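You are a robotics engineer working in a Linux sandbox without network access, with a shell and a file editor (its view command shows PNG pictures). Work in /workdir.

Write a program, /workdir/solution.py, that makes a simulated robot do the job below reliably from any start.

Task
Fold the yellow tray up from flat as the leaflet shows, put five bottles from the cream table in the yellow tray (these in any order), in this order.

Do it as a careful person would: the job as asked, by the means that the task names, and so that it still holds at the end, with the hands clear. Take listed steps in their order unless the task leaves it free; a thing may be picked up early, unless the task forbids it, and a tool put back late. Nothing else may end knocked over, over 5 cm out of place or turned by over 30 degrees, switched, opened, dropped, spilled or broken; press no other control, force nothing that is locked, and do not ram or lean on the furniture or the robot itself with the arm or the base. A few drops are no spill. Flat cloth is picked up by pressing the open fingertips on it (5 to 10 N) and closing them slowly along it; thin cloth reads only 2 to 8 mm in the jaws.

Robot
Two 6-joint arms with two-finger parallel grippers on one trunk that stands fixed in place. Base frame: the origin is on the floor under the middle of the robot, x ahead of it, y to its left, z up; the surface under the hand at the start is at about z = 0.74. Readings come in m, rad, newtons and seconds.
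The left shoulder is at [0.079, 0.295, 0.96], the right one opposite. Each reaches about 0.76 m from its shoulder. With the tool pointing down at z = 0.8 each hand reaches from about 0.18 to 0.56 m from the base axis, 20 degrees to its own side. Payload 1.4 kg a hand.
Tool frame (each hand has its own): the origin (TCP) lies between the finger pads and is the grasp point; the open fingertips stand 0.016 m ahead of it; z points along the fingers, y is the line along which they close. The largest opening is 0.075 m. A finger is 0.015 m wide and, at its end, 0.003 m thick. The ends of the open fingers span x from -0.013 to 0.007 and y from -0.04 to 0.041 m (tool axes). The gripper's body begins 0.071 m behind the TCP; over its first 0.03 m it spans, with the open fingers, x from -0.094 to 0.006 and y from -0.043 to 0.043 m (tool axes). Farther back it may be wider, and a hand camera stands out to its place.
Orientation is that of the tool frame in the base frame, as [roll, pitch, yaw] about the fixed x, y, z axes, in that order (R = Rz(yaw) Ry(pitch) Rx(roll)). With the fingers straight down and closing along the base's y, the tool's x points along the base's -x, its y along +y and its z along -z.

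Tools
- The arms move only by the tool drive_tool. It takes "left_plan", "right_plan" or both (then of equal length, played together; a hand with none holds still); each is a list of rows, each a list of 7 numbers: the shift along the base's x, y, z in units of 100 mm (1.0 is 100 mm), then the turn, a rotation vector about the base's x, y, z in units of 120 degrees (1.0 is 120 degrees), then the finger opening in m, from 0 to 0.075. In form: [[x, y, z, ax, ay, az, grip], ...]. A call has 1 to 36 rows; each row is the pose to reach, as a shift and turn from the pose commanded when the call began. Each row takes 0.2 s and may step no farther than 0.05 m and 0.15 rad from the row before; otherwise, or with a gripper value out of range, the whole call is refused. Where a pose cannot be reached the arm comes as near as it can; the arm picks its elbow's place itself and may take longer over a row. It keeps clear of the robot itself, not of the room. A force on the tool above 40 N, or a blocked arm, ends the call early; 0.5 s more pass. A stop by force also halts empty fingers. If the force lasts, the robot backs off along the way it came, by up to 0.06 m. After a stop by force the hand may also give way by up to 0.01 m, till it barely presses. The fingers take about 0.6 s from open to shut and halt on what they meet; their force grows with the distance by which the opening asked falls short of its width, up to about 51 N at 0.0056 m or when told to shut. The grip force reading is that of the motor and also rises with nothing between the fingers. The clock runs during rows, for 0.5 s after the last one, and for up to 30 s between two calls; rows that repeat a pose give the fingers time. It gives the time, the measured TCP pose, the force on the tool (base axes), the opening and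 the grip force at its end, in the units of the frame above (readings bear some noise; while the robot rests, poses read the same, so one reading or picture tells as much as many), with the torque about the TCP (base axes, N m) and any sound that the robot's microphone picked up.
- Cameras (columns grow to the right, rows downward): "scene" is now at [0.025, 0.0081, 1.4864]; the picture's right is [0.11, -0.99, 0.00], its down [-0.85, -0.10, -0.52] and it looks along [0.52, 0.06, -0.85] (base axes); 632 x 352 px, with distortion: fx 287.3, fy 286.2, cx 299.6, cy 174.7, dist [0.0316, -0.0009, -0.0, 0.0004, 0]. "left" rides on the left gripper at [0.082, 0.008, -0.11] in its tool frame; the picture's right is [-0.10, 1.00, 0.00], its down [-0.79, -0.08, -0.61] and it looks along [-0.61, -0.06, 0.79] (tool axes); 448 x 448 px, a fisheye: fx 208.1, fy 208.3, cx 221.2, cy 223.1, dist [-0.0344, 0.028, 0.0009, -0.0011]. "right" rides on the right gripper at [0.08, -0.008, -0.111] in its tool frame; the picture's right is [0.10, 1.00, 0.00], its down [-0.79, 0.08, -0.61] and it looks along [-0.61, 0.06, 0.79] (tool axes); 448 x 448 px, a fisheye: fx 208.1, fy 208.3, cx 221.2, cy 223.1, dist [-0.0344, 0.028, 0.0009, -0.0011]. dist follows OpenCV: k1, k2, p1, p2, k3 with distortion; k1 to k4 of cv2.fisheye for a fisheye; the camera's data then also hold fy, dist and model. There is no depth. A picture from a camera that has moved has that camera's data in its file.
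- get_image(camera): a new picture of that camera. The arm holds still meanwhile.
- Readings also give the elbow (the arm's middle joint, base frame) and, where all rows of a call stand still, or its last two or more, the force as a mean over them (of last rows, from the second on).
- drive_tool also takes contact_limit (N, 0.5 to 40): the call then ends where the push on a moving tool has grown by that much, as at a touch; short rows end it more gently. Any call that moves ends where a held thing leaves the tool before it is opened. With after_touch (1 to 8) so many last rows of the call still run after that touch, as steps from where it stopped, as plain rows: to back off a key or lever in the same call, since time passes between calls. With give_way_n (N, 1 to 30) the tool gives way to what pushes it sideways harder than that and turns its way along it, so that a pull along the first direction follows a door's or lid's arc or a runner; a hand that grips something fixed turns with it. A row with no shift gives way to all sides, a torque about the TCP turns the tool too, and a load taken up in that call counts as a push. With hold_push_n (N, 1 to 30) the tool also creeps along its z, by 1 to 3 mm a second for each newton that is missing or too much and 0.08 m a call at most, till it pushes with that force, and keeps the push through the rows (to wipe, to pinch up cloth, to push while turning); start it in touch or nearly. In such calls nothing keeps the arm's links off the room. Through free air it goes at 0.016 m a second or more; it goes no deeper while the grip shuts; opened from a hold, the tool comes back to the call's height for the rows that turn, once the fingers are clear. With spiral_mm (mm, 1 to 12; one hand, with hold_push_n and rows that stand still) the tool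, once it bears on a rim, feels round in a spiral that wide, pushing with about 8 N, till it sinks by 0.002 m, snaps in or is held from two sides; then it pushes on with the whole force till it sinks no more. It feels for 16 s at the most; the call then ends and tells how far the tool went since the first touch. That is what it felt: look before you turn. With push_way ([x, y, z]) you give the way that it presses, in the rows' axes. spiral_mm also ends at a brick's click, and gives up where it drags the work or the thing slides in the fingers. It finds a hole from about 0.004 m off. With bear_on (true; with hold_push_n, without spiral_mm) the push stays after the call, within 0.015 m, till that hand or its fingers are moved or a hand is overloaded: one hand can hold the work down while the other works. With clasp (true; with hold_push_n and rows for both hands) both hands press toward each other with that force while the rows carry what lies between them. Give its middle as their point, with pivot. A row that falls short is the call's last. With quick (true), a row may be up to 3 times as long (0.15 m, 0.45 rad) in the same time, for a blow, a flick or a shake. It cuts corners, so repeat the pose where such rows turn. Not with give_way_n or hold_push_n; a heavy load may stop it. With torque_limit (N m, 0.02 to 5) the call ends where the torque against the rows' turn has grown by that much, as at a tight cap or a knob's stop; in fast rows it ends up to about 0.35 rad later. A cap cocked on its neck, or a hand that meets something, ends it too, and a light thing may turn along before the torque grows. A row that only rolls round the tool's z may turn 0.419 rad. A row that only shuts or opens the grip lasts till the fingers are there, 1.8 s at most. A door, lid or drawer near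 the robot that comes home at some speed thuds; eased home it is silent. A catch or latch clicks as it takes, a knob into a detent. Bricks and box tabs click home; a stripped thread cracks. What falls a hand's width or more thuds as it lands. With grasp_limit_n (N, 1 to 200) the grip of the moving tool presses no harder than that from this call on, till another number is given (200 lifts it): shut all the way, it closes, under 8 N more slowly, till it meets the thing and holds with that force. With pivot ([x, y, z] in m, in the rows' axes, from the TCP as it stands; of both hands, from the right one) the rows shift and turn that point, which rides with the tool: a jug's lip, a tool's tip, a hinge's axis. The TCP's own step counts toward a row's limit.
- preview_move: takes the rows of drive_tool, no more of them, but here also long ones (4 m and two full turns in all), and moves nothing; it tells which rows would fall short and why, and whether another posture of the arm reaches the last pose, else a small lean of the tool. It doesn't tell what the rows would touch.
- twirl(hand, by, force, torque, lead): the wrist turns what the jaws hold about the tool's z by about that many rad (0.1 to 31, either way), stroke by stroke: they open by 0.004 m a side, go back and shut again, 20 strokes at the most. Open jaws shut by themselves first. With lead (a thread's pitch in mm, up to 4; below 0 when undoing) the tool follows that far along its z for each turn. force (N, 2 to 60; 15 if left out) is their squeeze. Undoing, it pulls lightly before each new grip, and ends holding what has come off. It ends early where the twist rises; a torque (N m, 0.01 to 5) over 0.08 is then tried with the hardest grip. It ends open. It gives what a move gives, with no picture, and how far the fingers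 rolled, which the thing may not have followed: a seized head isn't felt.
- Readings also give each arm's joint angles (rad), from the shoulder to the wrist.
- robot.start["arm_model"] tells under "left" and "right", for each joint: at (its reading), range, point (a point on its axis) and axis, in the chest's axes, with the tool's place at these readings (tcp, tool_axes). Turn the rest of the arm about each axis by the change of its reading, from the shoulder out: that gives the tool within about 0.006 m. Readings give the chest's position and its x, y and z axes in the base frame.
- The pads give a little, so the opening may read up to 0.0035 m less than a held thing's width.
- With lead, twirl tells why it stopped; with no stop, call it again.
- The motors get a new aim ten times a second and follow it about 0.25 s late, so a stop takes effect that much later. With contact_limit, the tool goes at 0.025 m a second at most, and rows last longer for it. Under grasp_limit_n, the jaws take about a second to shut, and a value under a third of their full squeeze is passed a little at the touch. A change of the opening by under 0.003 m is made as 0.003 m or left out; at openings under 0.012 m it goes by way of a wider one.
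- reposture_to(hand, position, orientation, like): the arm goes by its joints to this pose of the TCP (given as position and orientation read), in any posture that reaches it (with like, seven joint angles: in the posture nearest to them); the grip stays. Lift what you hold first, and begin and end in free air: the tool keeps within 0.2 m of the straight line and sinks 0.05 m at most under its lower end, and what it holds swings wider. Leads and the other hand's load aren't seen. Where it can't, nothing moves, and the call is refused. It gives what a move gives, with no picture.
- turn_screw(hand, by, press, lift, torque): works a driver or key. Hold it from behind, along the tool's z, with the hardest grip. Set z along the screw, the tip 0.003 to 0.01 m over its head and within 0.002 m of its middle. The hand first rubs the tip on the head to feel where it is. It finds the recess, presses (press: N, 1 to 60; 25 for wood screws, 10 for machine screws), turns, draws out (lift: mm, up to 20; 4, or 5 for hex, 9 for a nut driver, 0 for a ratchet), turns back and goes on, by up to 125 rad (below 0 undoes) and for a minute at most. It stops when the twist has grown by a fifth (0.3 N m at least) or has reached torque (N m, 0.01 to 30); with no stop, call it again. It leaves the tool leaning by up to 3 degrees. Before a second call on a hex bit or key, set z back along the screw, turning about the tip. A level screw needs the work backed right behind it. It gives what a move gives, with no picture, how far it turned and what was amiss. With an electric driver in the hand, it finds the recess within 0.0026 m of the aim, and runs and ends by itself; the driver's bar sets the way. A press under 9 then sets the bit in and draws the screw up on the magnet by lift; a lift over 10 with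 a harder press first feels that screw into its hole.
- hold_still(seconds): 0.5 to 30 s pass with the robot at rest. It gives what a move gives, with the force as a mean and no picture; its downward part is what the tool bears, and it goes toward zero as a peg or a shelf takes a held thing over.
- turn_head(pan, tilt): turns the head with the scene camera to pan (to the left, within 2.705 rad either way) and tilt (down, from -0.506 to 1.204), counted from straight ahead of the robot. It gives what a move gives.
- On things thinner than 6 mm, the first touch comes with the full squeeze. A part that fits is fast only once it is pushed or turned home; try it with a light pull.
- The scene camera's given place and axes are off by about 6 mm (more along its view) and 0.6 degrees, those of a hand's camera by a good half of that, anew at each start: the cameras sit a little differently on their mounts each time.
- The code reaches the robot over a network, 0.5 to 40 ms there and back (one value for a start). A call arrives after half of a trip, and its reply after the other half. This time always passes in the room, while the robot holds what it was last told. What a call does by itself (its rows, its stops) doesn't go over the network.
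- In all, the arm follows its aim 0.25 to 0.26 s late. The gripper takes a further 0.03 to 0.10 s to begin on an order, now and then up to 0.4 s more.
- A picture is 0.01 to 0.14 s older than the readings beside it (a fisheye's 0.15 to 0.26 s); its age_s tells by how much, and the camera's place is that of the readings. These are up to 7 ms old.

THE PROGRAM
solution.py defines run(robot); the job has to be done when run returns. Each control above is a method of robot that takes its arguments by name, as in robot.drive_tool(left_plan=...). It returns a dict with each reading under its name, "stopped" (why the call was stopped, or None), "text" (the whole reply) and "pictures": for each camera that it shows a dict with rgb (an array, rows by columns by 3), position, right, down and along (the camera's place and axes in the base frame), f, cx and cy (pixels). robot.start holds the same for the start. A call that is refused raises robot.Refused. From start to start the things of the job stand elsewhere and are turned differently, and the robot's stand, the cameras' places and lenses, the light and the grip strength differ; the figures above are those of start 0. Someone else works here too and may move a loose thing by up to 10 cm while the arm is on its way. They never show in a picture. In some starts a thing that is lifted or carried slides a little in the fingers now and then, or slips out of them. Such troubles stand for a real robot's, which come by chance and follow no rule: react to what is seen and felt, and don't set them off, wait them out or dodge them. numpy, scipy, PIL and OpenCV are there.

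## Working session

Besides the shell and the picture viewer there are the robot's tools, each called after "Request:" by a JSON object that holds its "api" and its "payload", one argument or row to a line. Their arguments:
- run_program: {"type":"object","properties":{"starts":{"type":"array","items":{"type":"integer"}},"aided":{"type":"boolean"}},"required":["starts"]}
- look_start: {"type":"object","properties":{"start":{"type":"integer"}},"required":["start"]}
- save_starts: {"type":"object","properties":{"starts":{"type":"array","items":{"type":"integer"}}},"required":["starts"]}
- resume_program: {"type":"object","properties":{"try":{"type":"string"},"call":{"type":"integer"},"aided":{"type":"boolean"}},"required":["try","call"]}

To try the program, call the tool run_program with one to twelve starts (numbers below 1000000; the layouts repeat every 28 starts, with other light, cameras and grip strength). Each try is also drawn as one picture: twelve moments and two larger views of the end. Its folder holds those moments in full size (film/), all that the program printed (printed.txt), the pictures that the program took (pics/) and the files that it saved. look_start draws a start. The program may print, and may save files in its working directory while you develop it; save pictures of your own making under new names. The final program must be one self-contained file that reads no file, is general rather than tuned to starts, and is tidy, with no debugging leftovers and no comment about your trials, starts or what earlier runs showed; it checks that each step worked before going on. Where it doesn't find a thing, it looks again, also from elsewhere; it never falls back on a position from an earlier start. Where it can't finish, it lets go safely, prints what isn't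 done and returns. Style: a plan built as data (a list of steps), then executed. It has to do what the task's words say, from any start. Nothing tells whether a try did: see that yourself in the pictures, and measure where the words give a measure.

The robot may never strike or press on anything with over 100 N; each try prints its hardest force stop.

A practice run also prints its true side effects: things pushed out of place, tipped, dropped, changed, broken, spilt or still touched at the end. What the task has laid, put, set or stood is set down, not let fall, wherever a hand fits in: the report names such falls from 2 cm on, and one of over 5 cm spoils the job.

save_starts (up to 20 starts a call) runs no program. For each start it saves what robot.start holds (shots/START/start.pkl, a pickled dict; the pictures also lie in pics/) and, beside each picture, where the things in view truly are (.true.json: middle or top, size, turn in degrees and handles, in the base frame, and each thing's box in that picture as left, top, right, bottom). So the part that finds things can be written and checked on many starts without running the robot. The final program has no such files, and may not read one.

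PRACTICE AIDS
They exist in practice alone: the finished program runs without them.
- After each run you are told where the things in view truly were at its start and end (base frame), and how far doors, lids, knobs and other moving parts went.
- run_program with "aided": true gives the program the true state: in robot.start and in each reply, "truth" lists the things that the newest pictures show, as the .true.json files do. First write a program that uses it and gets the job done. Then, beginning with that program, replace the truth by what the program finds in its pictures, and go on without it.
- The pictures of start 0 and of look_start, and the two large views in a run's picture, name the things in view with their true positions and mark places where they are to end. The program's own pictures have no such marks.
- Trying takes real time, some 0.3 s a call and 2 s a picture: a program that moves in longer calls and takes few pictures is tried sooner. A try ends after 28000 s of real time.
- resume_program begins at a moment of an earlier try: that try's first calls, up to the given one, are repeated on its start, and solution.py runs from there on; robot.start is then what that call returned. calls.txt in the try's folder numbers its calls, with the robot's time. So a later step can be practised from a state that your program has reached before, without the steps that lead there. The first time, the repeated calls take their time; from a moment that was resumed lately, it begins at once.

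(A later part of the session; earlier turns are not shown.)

```bash
cd /workdir; cat src/a_math.py src/b_kin.py src/c_cam.py src/d_rig.py
```

```text
"""Fold a roll-end card tray up from flat and stand five bottles in it."""
import itertools
import math
import re

import cv2
import numpy as np
from scipy.ndimage import map_coordinates
from scipy.optimize import least_squares
from scipy.spatial.transform import Rotation

A = np.array
X, Y, UP = np.eye(3)
DOWN = np.diag([-1., 1., -1.])
SIDES = ('left', 'right')
OTHER = {'left': 'right', 'right': 'left'}


class Trouble(Exception):
    """A step did not go as planned."""


# ---------------------------------------------------------------- geometry

def unit(v):
    v = A(v, float)
    return v / np.linalg.norm(v, axis=-1, keepdims=True)


def turn(vector):
    return cv2.Rodrigues(A(vector, float))[0]


def about(axis, degrees):
    return turn(A(axis) * math.radians(degrees))


def rotvec(R):
    return Rotation.from_matrix(R).as_rotvec()


def square(M):
    """The rotation nearest to M."""
    u, _, vt = np.linalg.svd(M)
    return u @ vt


def swing(start, degrees, toward=UP):
    """The direction start, swung toward another that is square to it."""
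    return start * math.cos(math.radians(degrees)) + toward * math.sin(math.radians(degrees))


def aimed(azimuth, lean, roll=0):
    """Fingers down, leaning toward the azimuth, the camera on the low side unless rolled."""
    return about(UP, azimuth) @ about(Y, -lean) @ about(UP, roll) @ DOWN


def wrap(angle):
    return (angle + np.pi) % (2 * np.pi) - np.pi


def dot(a, b):
    return (a * b).sum(-1)


# ---------------------------------------------------------------- the arms' kinematics and bulk

JOINTS = [0, 1, 3, 4, 5, 6]
# Spheres (x, y, z, radius) that cover a finger, y counted outward from its pad, and the rest of a hand.
FINGER = A([(x, y, z, r) for z, y, r, xs in (
    (14.5, .7, 1.5, (6, 0, -5)), (8, 1.5, 2.5, (5, -3, -11)), (0, 2.5, 3.5, (4, -7, -17)),
    (-14, 4.5, 6, (2, -13, -28)), (-32, 8, 9, (-1, -22, -42)), (-52, 14, 15, (-6, -30, -55, -80))) for x in xs]) / 1000
PALM = A([(x, y, -78, 20) for x in (-10, -45, -80) for y in (-28, 0, 28)]
         + [(-44, 0, z, 33) for z in (-110, -140, -170, -200)]
         + [(25, 0, -120, 14), (52, 0, -120, 14), (82, 0, -115, 26)]) / 1000
HAND = 2 * len(FINGER) + len(PALM)
RADII = np.r_[FINGER[:, 3], FINGER[:, 3], PALM[:, 3], .034, [.042] * 6]


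class Chain:
    """Forward and inverse kinematics of one arm; all methods take stacks of poses too."""

    def __init__(self, model, origin, axes):
        self.at = A(model['at'])[JOINTS]
        self.range = A(model['range'])[JOINTS]
        self.points = origin + A(model['point'])[JOINTS] @ axes
        self.axes = unit(A(model['axis'])[JOINTS] @ axes)
        self.tcp = origin + A(model['tcp']) @ axes
        self.R = square((A(model['tool_axes']) @ axes).T)
        self.skew = A([np.cross(np.eye(3), axis) for axis in self.axes])
        P = self.points
        wrist = P[5] + self.axes[5] * ((P[4] - P[5]) @ self.axes[5])
        self.wrist = self.R.T @ (wrist - self.tcp)
        self.links = [np.linalg.norm(a - b) for a, b in ((P[1], P[2]), (P[2], P[3]), (P[3], wrist))]
        self.shoulder = np.hypot(*(P[1] - P[0])[:2]), P[1][2]
        self.zero = self.angles(self.tcp, self.R)[0]
        slopes = wrap(self.angles(*self.fk(self.at + .01 * np.eye(6))[:2])[0] - self.zero) / .01
        self.to_joints = np.linalg.inv(np.round(slopes))

    def fk(self, q):
        """Tool place and axes, and each joint's point and axis."""
        q = A(q, float) - self.at
        R, t, points, axes = np.eye(3), np.zeros(3), [], []
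        for i, K in enumerate(self.skew):
            points.append(R @ self.points[i] + t)
            axes.append(R @ self.axes[i])
            a = q[..., i, None, None]
            R = R @ (np.eye(3) + np.sin(a) * K + (1 - np.cos(a)) * (K @ K))
            t = points[-1] - R @ self.points[i]
        return (R @ self.tcp + t, R @ self.R,
                np.stack(np.broadcast_arrays(*points), -2), np.stack(np.broadcast_arrays(*axes), -2))

    def angles(self, p, R):
        """The posture as plain geometric angles, and how much reach is left."""
        upper, fore, drop = self.links
        w = p + R @ self.wrist - self.points[0]
        heading = np.arctan2(w[..., 1], w[..., 0])
        out = np.stack([np.cos(heading), np.sin(heading), 0 * heading], -1)
        side, z = np.cross(UP, out), R[..., :, 2]
        pitch = np.arctan2(dot(z, out), -z[..., 2])
        r = dot(w, out) - drop * np.sin(pitch) - self.shoulder[0]
        h = w[..., 2] + self.points[0][2] + drop * np.cos(pitch) - self.shoulder[1]
        d = np.hypot(r, h)
        a = np.arccos(np.clip((upper ** 2 + d ** 2 - fore ** 2) / (2 * upper * d), -1, 1))
        b = np.arccos(np.clip((fore ** 2 + d ** 2 - upper ** 2) / (2 * fore * d), -1, 1))
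        ahead = unit(np.cross(z, side))
        roll = np.arctan2(dot(R[..., :, 1], ahead), -dot(R[..., :, 0], ahead))
        rise = np.arctan2(h, r)
        return np.stack([heading, rise + a, rise - b, pitch, np.arcsin(np.clip(dot(z, side), -1, 1)), roll], -1), upper + fore - d

    def ik(self, p, R):
        """Joint angles, and the room left to the nearest limit (rad; below 0 is out of reach)."""
        angles, slack = self.angles(p, R)
        q = self.at + wrap(angles - self.zero) @ self.to_joints
        q[..., 5] = wrap(q[..., 5])
        room = np.minimum(q - self.range[:, 0], self.range[:, 1] - q).min(-1)
        return q, np.minimum(room, 10 * slack)

    def spheres(self, q, grip):
        """Centres of the spheres (see RADII) that cover hand and forearm."""
        p, R, P, _ = self.fk(q)
        half = np.broadcast_to(A(grip, float) / 2, p.shape[:-1])[..., None, None]
        finger = FINGER[:, :3] + half * Y
        local = np.concatenate([finger, finger * [1, -1, 1], PALM[:, :3] + 0 * half], -2)
        hand = p[..., None, :] + local @ np.swapaxes(R, -1, -2)
        fore = P[..., 3:4, :] + (P[..., 2:3, :] - P[..., 3:4, :]) * np.linspace(0, 1, 6)[:, None]
        return np.concatenate([hand, P[..., 4:5, :], fore], -2)


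def apart(a, b):
    """Least gap between two arms' spheres."""
    return (np.linalg.norm(a[..., :, None, :] - b[..., None, :, :], axis=-1) - RADII[:, None] - RADII).min((-1, -2))


# ---------------------------------------------------------------- cameras

class Camera:
    """A picture with its lens and its place in the base frame."""

    def __init__(self, picture):
        self.rgb = picture['rgb']
        self.p = A(picture['position'], float)
        self.R = square(A([picture['right'], picture['down'], picture['along']]).T)
        self.f = A([picture['f'], picture.get('fy', picture['f'])])
        self.centre = A([picture['cx'], picture['cy']])
        self.dist = A(picture.get('dist', [0] * 5), float)
        self.fisheye = picture.get('model') == 'fisheye'

    def project(self, points, p=None, R=None):
        """Pixels of points, seen from the camera's place or from another."""
        v = (A(points, float) - (self.p if p is None else p)) @ (self.R if R is None else R)
        d = self.dist
        if self.fisheye:
            r = np.hypot(v[..., 0], v[..., 1]) + 1e-12
            angle = np.minimum(np.arctan2(r, v[..., 2]), 1.7)
            xy = v[..., :2] * (angle * np.polyval([*d[3::-1], 1], angle ** 2) / r)[..., None]
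        else:
            x, y = np.moveaxis(np.clip(v[..., :2] / np.maximum(v[..., 2:], 1e-3), -3, 3), -1, 0)
            r = x * x + y * y
            k = 1 + r * (d[0] + r * (d[1] + r * d[4]))
            xy = np.stack([x * k + 2 * d[2] * x * y + d[3] * (r + 2 * x * x),
                           y * k + 2 * d[3] * x * y + d[2] * (r + 2 * y * y)], -1)
        return xy * self.f + self.centre

    def rays(self, pixels):
        xy = (A(pixels, float) - self.centre) / self.f
        if self.fisheye:
            r = angle = np.hypot(xy[..., 0], xy[..., 1]) + 1e-12
            for _ in range(12):
                angle = r / np.polyval([*self.dist[3::-1], 1], angle ** 2)
            v = np.concatenate([xy * (np.sin(angle) / r)[..., None], np.cos(angle)[..., None]], -1)
        else:
            xy = cv2.undistortPoints(xy.reshape(-1, 1, 2), np.eye(3), self.dist).reshape(xy.shape)
            v = unit(np.concatenate([xy, np.ones_like(xy[..., :1])], -1))
        return v @ self.R.T

    def at_height(self, pixels, z):
        rays = self.rays(pixels)
        return self.p + rays * ((z - self.p[2]) / rays[..., 2])[..., None]


def sample(image, pixels, outside=0., order=1):
    return map_coordinates(image, [pixels[..., 1], pixels[..., 0]], order=order, cval=outside)


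def fingertip_pixel(camera, guess):
    """The upper end of the dark finger near a pixel, or None."""
    x0, y0 = np.round(guess).astype(int) - 16
    zoom = 6
    patch = camera.rgb[y0:y0 + 40, x0:x0 + 33].max(2).astype(np.float32)
    patch = cv2.resize(patch, None, fx=zoom, fy=zoom, interpolation=cv2.INTER_CUBIC)
    dark, light = np.percentile(patch, [4, 70])
    count, labels, stats, _ = cv2.connectedComponentsWithStats((patch < dark + .45 * (light - dark)).astype(np.uint8))
    if count < 2:
        return None
    ys, xs = np.nonzero(labels == 1 + np.argmax(stats[1:, 4]))
    end = ys < ys.min() + 2 * zoom
    if ys.min() == 0 or np.ptp(xs[end]) > 8 * zoom:
        return None
    return A([x0, y0]) + (A([xs[end].mean(), ys.min()]) + .5) / zoom - .5


# ---------------------------------------------------------------- moving the soft arms

OPEN = .075
TIP = A([0, 0, .016])
STIFFNESS = A([80., 80, 80, 10, 10, 10])                # N m / rad
FRICTION = A([.005, .015, .008, .012, .010, .007])      # rad by which a joint trails its command
NO_FORCE = np.zeros(3)


class Way:
    """A waypoint: where a point of the tool is to be, and the force that it exerts there."""

    def __init__(self, p, R, grip=None, force=NO_FORCE, tool=TIP, rows=1):
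        self.p, self.R, self.grip, self.force, self.tool, self.rows = A(p, float), R, grip, A(force, float), tool, rows

    def but(self, shift=0, **changes):
        return Way(**{**vars(self), 'p': self.p + shift, **changes})


def trace(start, ways, step=.03, turn_step=.1):
    """TCP places, axes, openings, forces and tool points along straight lines through the waypoints."""
    rows = []
    tcp, R, grip, force = start.p - start.R @ start.tool, start.R, start.grip, start.force
    for way in ways:
        first, spin = tcp + R @ way.tool, rotvec(way.R @ R.T)
        last = grip if way.grip is None else way.grip
        count = max(way.rows, math.ceil(max(np.linalg.norm(way.p - first) / step, np.linalg.norm(spin) / turn_step) - .05))
        for f in np.arange(1, count + 1) / count:
            axes = turn(spin * f) @ R
            rows.append((first + (way.p - first) * f - axes @ way.tool, axes, grip + (last - grip) * f,
                         force + (way.force - force) * f, way.tool))
        tcp, R, grip, force, _ = rows[-1]
    return [A(column) for column in zip(*rows)]


class Arm:
    """One arm: its readings, its goal, and what the hand camera has taught about its errors."""

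    def __init__(self, side, start):
        self.side, self.sign = side, 1 if side == 'left' else -1
        self.chain = Chain(start['arm_model'][side], A(start['chest position']), A(start['chest axes']))
        self.read = self.goal = self.order = self.chain.at
        self.grip = self.width = start[side + '_grip_width']
        self.force, self.heading = NO_FORCE, np.zeros(6)
        self.offset, self.play, self.friction = np.zeros(6), np.full(6, .005), FRICTION
        self.mount_shift, self.mount_turn = np.zeros(3), np.zeros(3)

    def joints(self):
        return self.read + self.offset - self.play * self.heading

    def pose(self):
        return self.chain.fk(self.joints())[:2]

    def mounted(self, camera, shift=None, twist=None):
        """The hand camera's true place and axes in the tool frame."""
        shift, twist = (self.mount_shift, self.mount_turn) if shift is None else (shift, twist)
        return TIP + turn(twist) @ (camera.mount[0] + shift - TIP), turn(twist) @ camera.mount[1]

    def point(self, tool=TIP):
        p, R = self.pose()
        return p + R @ tool

    def aim(self, tool=TIP):
        """The waypoint last driven to."""
        p, R = self.chain.fk(self.goal)[:2]
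        return Way(p + R @ tool, R, self.grip, self.force, tool)

    def levers(self, q, tool):
        p, R, points, axes = self.chain.fk(q)
        return np.cross(axes, (p + (R @ tool[..., None])[..., 0])[..., None, :] - points)

    def felt(self, tool=TIP):
        """The force that the tool exerts, from how far the joints stand off their commands."""
        weight = 1 / (STIFFNESS * FRICTION)
        torque = STIFFNESS * (self.order - self.read - self.friction * self.heading)
        return np.linalg.lstsq(self.levers(self.joints(), tool) * weight[:, None], torque * weight, rcond=None)[0]

    def spheres(self):
        return self.chain.spheres(self.joints(), self.grip)


class Rig:
    """The robot's controls, with the joints' give, friction and offsets made up for."""

    def __init__(self, robot):
        self.robot = robot
        self.arms = {side: Arm(side, robot.start) for side in SIDES}
        self.reply, self.clicks = robot.start, 0

    def note(self, reply):
        if 'left_position' in reply:
            self.reply = reply
            for side, arm in self.arms.items():
                arm.read, arm.width = A(reply[side + '_joint angles'])[JOINTS], reply[side + '_grip_width']
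        self.clicks += 'click' in reply['text']
        return reply

    def move(self, side, ways, step=.03, turn_step=.1, **options):
        arm = self.arms[side]
        p, R, grips, forces, tools = trace(arm.aim(), ways, step, turn_step)
        q, room = arm.chain.ik(p, R)
        if room.min() < -.05:
            raise Trouble(f'the {side} hand cannot reach that far')
        self.drive(side, q, grips, (arm.levers(q, tools) @ forces[..., None])[..., 0], forces, **options)

    def drive(self, side, path, grips, torques, forces, carrying=False, **options):
        """Follow a path of joint angles."""
        arm = self.arms[side]
        steps, lapses = list(zip(path, grips, torques, forces)), 0
        while steps:
            rows, goal, heading, order = [], arm.goal, arm.heading, arm.order
            for index, (q, grip, torque, force) in enumerate(steps):
                heading = np.clip(heading + (q - goal) / .003, -1, 1)
                target = q - arm.offset + heading * (arm.friction + arm.play) + torque / STIFFNESS
                target = np.clip(target, arm.chain.range[:, 0] + .005, arm.chain.range[:, 1] - .005)
                (p0, p1), (R0, R1) = arm.chain.fk([order, target])[:2]
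                count = math.ceil(max(np.linalg.norm(p1 - p0) / .045, np.linalg.norm(rotvec(R1 @ R0.T)) / .14, .1))
                if len(rows) + count > 36:
                    break
                rows += [(order + (target - order) * k / count, q, heading, grip, force, index) for k in range(1, count + 1)]
                goal, order = q, target
            p, R = arm.chain.fk([arm.order] + [row[0] for row in rows])[:2]
            plan = np.c_[(p[1:] - p[0]) * 10, rotvec(R[1:] @ R[0].T) / math.radians(120),
                         np.clip([row[3] for row in rows], 0, OPEN)]
            reply = self.note(self.robot.drive_tool(**{side + '_plan': plan.tolist()}, **options))
            stop = reply['stopped'] or ('out of reach' if 'out of reach' in reply['text'] else None)
            where = re.search(r'row (\d+)', stop or '')
            arm.order, arm.goal, arm.heading, arm.grip, arm.force, index = rows[min(int(where[1]), len(rows)) - 1 if where else -1]
            steps = steps[index + (not stop):]
            if stop:
                arm.order, arm.force, lapses = arm.read, NO_FORCE, lapses + 1
                arm.goal = arm.joints()
                if 'left the tool' not in stop or carrying or lapses > 5:
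                    raise Trouble(f'the {side} arm was stopped: {stop}')

    def picture(self, name):
        camera = Camera(self.note(self.robot.get_image(camera=name))['pictures'][name])
        if name in SIDES:
            arm = self.arms[name]
            R = Rotation.from_euler('xyz', self.reply[name + '_orientation']).as_matrix()
            camera.mount = R.T @ (camera.p - self.reply[name + '_position']), R.T @ camera.R
            camera.read, camera.heading = arm.read, arm.heading
            (p, R), (place, axes) = arm.pose(), arm.mounted(camera)
            camera.p, camera.R = p + R @ place, R @ axes
        return camera
```

```bash
cd /workdir; cat src/e_tray.py src/f_room.py
```

```text
# ---------------------------------------------------------------- the tray's pattern
# Tray frame: origin under the floor's middle, x across (away from the robot), y along (to the left).

CARD = .003
HALF_WIDTH, HALF_LENGTH = .069, .113        # the floor, to its creases
WALL, EAR_ROOT, EAR, OUTER, TOP, INNER = .0483, .110, .066, .0485, .0065, .047


def pattern():
    """Each panel's parent, hinge point, hinge axis and outline in the flat blank."""
    w, n, z = HALF_WIDTH, HALF_LENGTH, CARD / 2
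    ridge, lip = n + OUTER, n + OUTER + TOP
    panels = {'floor': (None, None, None, A([(w, -n), (w, n), (-w, n), (-w, -n)]))}
    for s in (1, -1):
        outline = A([(w, -.1115), (w + WALL, -.1115), (w + WALL, .1115), (w, .1115)])
        panels['wall', s] = 'floor', A([s * w, 0, z]), -s * Y, outline * [s, 1]
        for e in (1, -1):
            outline = A([(.1155, .110), (.113, .150), (.0997, .176), (.0765, .176), (.0727, .172), (.0727, .110)])
            panels['ear', s, e] = ('wall', s), A([0, e * EAR_ROOT, z]), e * X, outline * [s, e]
    for e in (1, -1):
        for name, parent, y0, y1, x0, x1 in (('outer', 'floor', n, ridge, .0705, .0705),
                                             ('top', ('outer', e), ridge, lip, .067, .067),
                                             ('inner', ('top', e), lip, lip + INNER, .0667, .0638)):
            panels[name, e] = parent, A([0, e * y0, z]), e * X, A([(x0, y0), (x1, y1), (-x1, y1), (-x0, y0)]) * [1, e]
    return panels


PANELS = pattern()
NAMES = list(PANELS)
HINGES = NAMES[1:]


def rim():
    """Points along the cut edges and the floor's creases: place, outward direction, panel, whether cut."""
    cut = {'wall': (1,), 'ear': (0, 1, 2, 4), 'outer': (0, 2), 'top': (), 'inner': (0, 1, 2)}
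    bent = {'wall': (3,), 'ear': (5,), 'outer': (1, 3), 'top': (), 'inner': (3,)}
    rows = []
    for index, name in enumerate(NAMES[1:], 1):
        outline = PANELS[name][3]
        for edge in cut[name[0]] + bent[name[0]]:
            a, b = outline[edge], outline[(edge + 1) % len(outline)]
            out = unit([b[1] - a[1], a[0] - b[0]])
            out *= np.sign(out @ (a - outline.mean(0)))
            count = max(2, round(np.linalg.norm(b - a) / .006))
            for f in (np.arange(count) + .7) / (count + .4):
                p = a + (b - a) * f
                on_tab = name[0] == 'inner' and edge == 1 and .021 < abs(p[0]) < .052
                if not on_tab:
                    rows.append(([*p, 0], [*out, 0], index, edge in cut[name[0]]))
    return [A(column) for column in zip(*rows)]


RIM = rim()


def frames(angles):
    """Axes and origins of all panels at these hinge angles (degrees)."""
    out = {'floor': (np.eye(3), np.zeros(3))}
    for name in HINGES:
        parent, point, axis, _ = PANELS[name]
        (R, t), bend = out[parent], about(axis, angles[name])
        out[name] = R @ bend, t + R @ (point - bend @ point)
    return A([R for R, _ in out.values()]), A([t for _, t in out.values()])


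def cast(shape, eye, rays):
    """Distance along each ray to the first panel that it meets."""
    nearest = np.full(len(rays), np.inf)
    for name, R, t in zip(NAMES, *shape):
        o, d, outline = (eye - t) @ R, rays @ R, PANELS[name][3]
        reach = (CARD * (o[2] > CARD / 2) - o[2]) / np.where(abs(d[:, 2]) < 1e-9, 1e-9, d[:, 2])
        rel = (o[:2] + d[:, :2] * reach[:, None])[:, None] - outline
        edge = np.roll(outline, -1, 0) - outline
        turns = edge[:, 0] * rel[..., 1] - edge[:, 1] * rel[..., 0]
        hit = (reach > 0) & ((turns >= 0).all(1) | (turns <= 0).all(1))
        nearest[hit] = np.minimum(nearest, reach)[hit]
    return nearest


def rim_points(shape, eye):
    """Place, outward direction and panel normal of the rim points, on the faces turned to the eye."""
    points, out, panel, _ = RIM
    R, t = shape[0][panel], shape[1][panel]
    upper = dot(eye - t, R[:, :, 2]) > CARD / 2
    return (R @ (points + np.outer(upper, CARD * UP))[..., None])[..., 0] + t, (R @ out[..., None])[..., 0], R[:, :, 2]


class Tray:
    """Where the tray is and how far each crease is folded."""

    def __init__(self, centre, yaw):
        self.centre, self.T = A(centre, float), about(UP, yaw)
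        self.angles = dict.fromkeys(HINGES, 0.)

    def at(self, p):
        return self.centre + A(p, float) @ self.T.T

    def local(self, p):
        return (p - self.centre) @ self.T


# ---------------------------------------------------------------- seeing the tray

def yellowness(rgb):
    f = rgb.astype(np.float32)
    return cv2.GaussianBlur((f[..., 0] + f[..., 1]) / 2 - f[..., 2], (0, 0), .6)


def robot_mask(rgb):
    dark = (cv2.GaussianBlur(rgb.max(2), (0, 0), 1) < 70).astype(np.uint8)
    return cv2.dilate(cv2.morphologyEx(dark, cv2.MORPH_OPEN, np.ones((7, 7), np.uint8)), np.ones((7, 7), np.uint8))


def track(camera, tray, free=(), radii=(16, 10, 6, 4, 3)):
    """Fit the pattern's outline to a picture.

    Gives the camera's place and axes in the tray frame, the hinge angles with the
    free ones refined, and the number of edge points that agree."""
    yellow, hidden = yellowness(camera.rgb), robot_mask(camera.rgb)
    p0, R0, x = tray.local(camera.p), tray.T.T @ camera.R, np.zeros(6 + len(free))

    def state(x):
        bends = {name: tray.angles[name] + math.degrees(d) for name, d in zip(free, x[6:])}
        return p0 + x[:3], turn(x[3:6]) @ R0, {**tray.angles, **bends}

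    for radius in radii:
        p, R, angles = state(x)
        shape = frames(angles)
        points, out, normal = rim_points(shape, p)
        pixels = camera.project(points, p, R)
        along = camera.project(points + np.cross(normal, out) * .001, p, R) - pixels
        outward = camera.project(points + out * .001, p, R) - pixels
        across = unit(along[:, ::-1] * [1, -1] + 1e-9)
        across *= np.sign(dot(across, outward))[:, None]
        seen = np.isinf(cast(shape, p, unit(points + out * .003 - p))) & (abs(dot(unit(points - p), normal)) > .2)
        steps = np.arange(-radius - 3, radius + 3.01, .5)
        line = pixels[:, None] + across[:, None] * steps[:, None]
        value, covered = sample(yellow, line), sample(hidden, line, 1, 0)
        drop, where, row = value[:, :-4] - value[:, 4:], steps[2:-2], np.arange(len(points))
        best = np.argmax((drop * (1 - .4 * abs(where) / radius))[:, 4:-4], 1) + 4
        near = best[:, None] + np.arange(-3, 4)
        weight = np.maximum(drop[row[:, None], near] - .4 * drop[row, best][:, None], 0)
        edges = pixels + across * (dot(weight, where[near]) / (weight.sum(1) + 1e-6))[:, None]
        ok = (seen & (drop[row, best] > 15) & (covered[row, best + 2] == 0)
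              & (value[row, np.minimum(best + 8, len(steps) - 1)] < .6 * value[row, best - 4]))
        trust = np.where(RIM[3], 1, .3)[ok]

        def misfit(x):
            p, R, angles = state(x)
            moved = rim_points(frames(angles), p)[0] if free else points
            return np.r_[dot(camera.project(moved[ok], p, R) - edges[ok], across[ok]) * trust,
                         x / A([.02] * 3 + [.07] * 3 + [.2] * len(free)) * radius / 6]

        fit = least_squares(misfit, x, loss='cauchy', f_scale=max(.5, radius / 5),
                            x_scale=[.01] * 3 + [.05] * (3 + len(free)), max_nfev=12)
        x = fit.x
    return (*state(x), int((abs(fit.fun[:ok.sum()]) < .7).sum()))


def calibrate(arm, tray, views):
    """Fit the arm's joint offsets and play, its camera's mount, and the tray's place to views of the blank."""
    tips = A([[.0083, y - .0007, .0119] for y in (-.0385, .0385)])
    shifts = []
    for camera, _, _ in views:
        p, R = camera.mount
        pixels = [fingertip_pixel(camera, guess) for guess in camera.project(tips, p, R)]
        if all(pixel is not None for pixel in pixels):
            fit = least_squares(lambda x: (camera.project(tips, p + x, R) - pixels).ravel(), np.zeros(3))
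            if abs(fit.fun).max() < 1:
                shifts.append(fit.x)
    shift, doubt = (np.median(shifts, 0), .0002) if shifts else (np.zeros(3), .003)

    def misfit(x):
        T, errors = turn(x[20] * UP) @ tray.T, []
        for camera, p_seen, R_seen in views:
            p, R = arm.chain.fk(camera.read + x[:6] - x[6:12] * camera.heading)[:2]
            place, axes = arm.mounted(camera, x[12:15], x[15:18])
            errors += [(p + R @ place - tray.centre - [*x[18:20], 0] - T @ p_seen) / .0015,
                       rotvec(R @ axes @ (T @ R_seen).T) / .006]
        return np.r_[np.concatenate(errors), x[:6] / [.015, .015, .02, .04, .04, .04], (x[6:12] - .005) / .004,
                     (x[12:15] - shift) / doubt, x[15:18] / .004, x[18:] / [.006, .006, .015]]

    x = least_squares(misfit, np.r_[arm.offset, arm.play, shift, np.zeros(6)], loss='soft_l1', x_scale=.01).x
    arm.goal = arm.goal + x[:6] - arm.offset
    arm.offset, arm.play, arm.mount_shift, arm.mount_turn = x[:6], np.maximum(x[6:12], 0), x[12:15], x[15:18]
    tray.centre, tray.T = tray.centre + [*x[18:20], 0], turn(x[20] * UP) @ tray.T


# ---------------------------------------------------------------- room to move

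BOUNDS = A([[[*outline.min(0), 0], [*outline.max(0), CARD]] for *_, outline in PANELS.values()])
FINGERS = 2 * len(FINGER)
BACK = np.r_[np.tile(.016 - FINGER[:, 2], 2), np.full(len(RADII) - FINGERS, .1)]    # how far behind the tips
BERTH = np.interp(BACK, [0, .03, .1], [0, .003, .012])


def box_distance(points, low, high):
    return np.linalg.norm(np.maximum(np.maximum(low - points, points - high), 0), axis=-1)


def panel_gaps(spheres, tray, angles):
    """Gap between each sphere and each panel."""
    R, t = frames(angles)
    local = np.einsum('...pi,pij->...pj', tray.local(spheres)[..., None, :] - t, R)
    return box_distance(local, BOUNDS[:, 0], BOUNDS[:, 1]) - (RADII + BERTH)[:, None]
```

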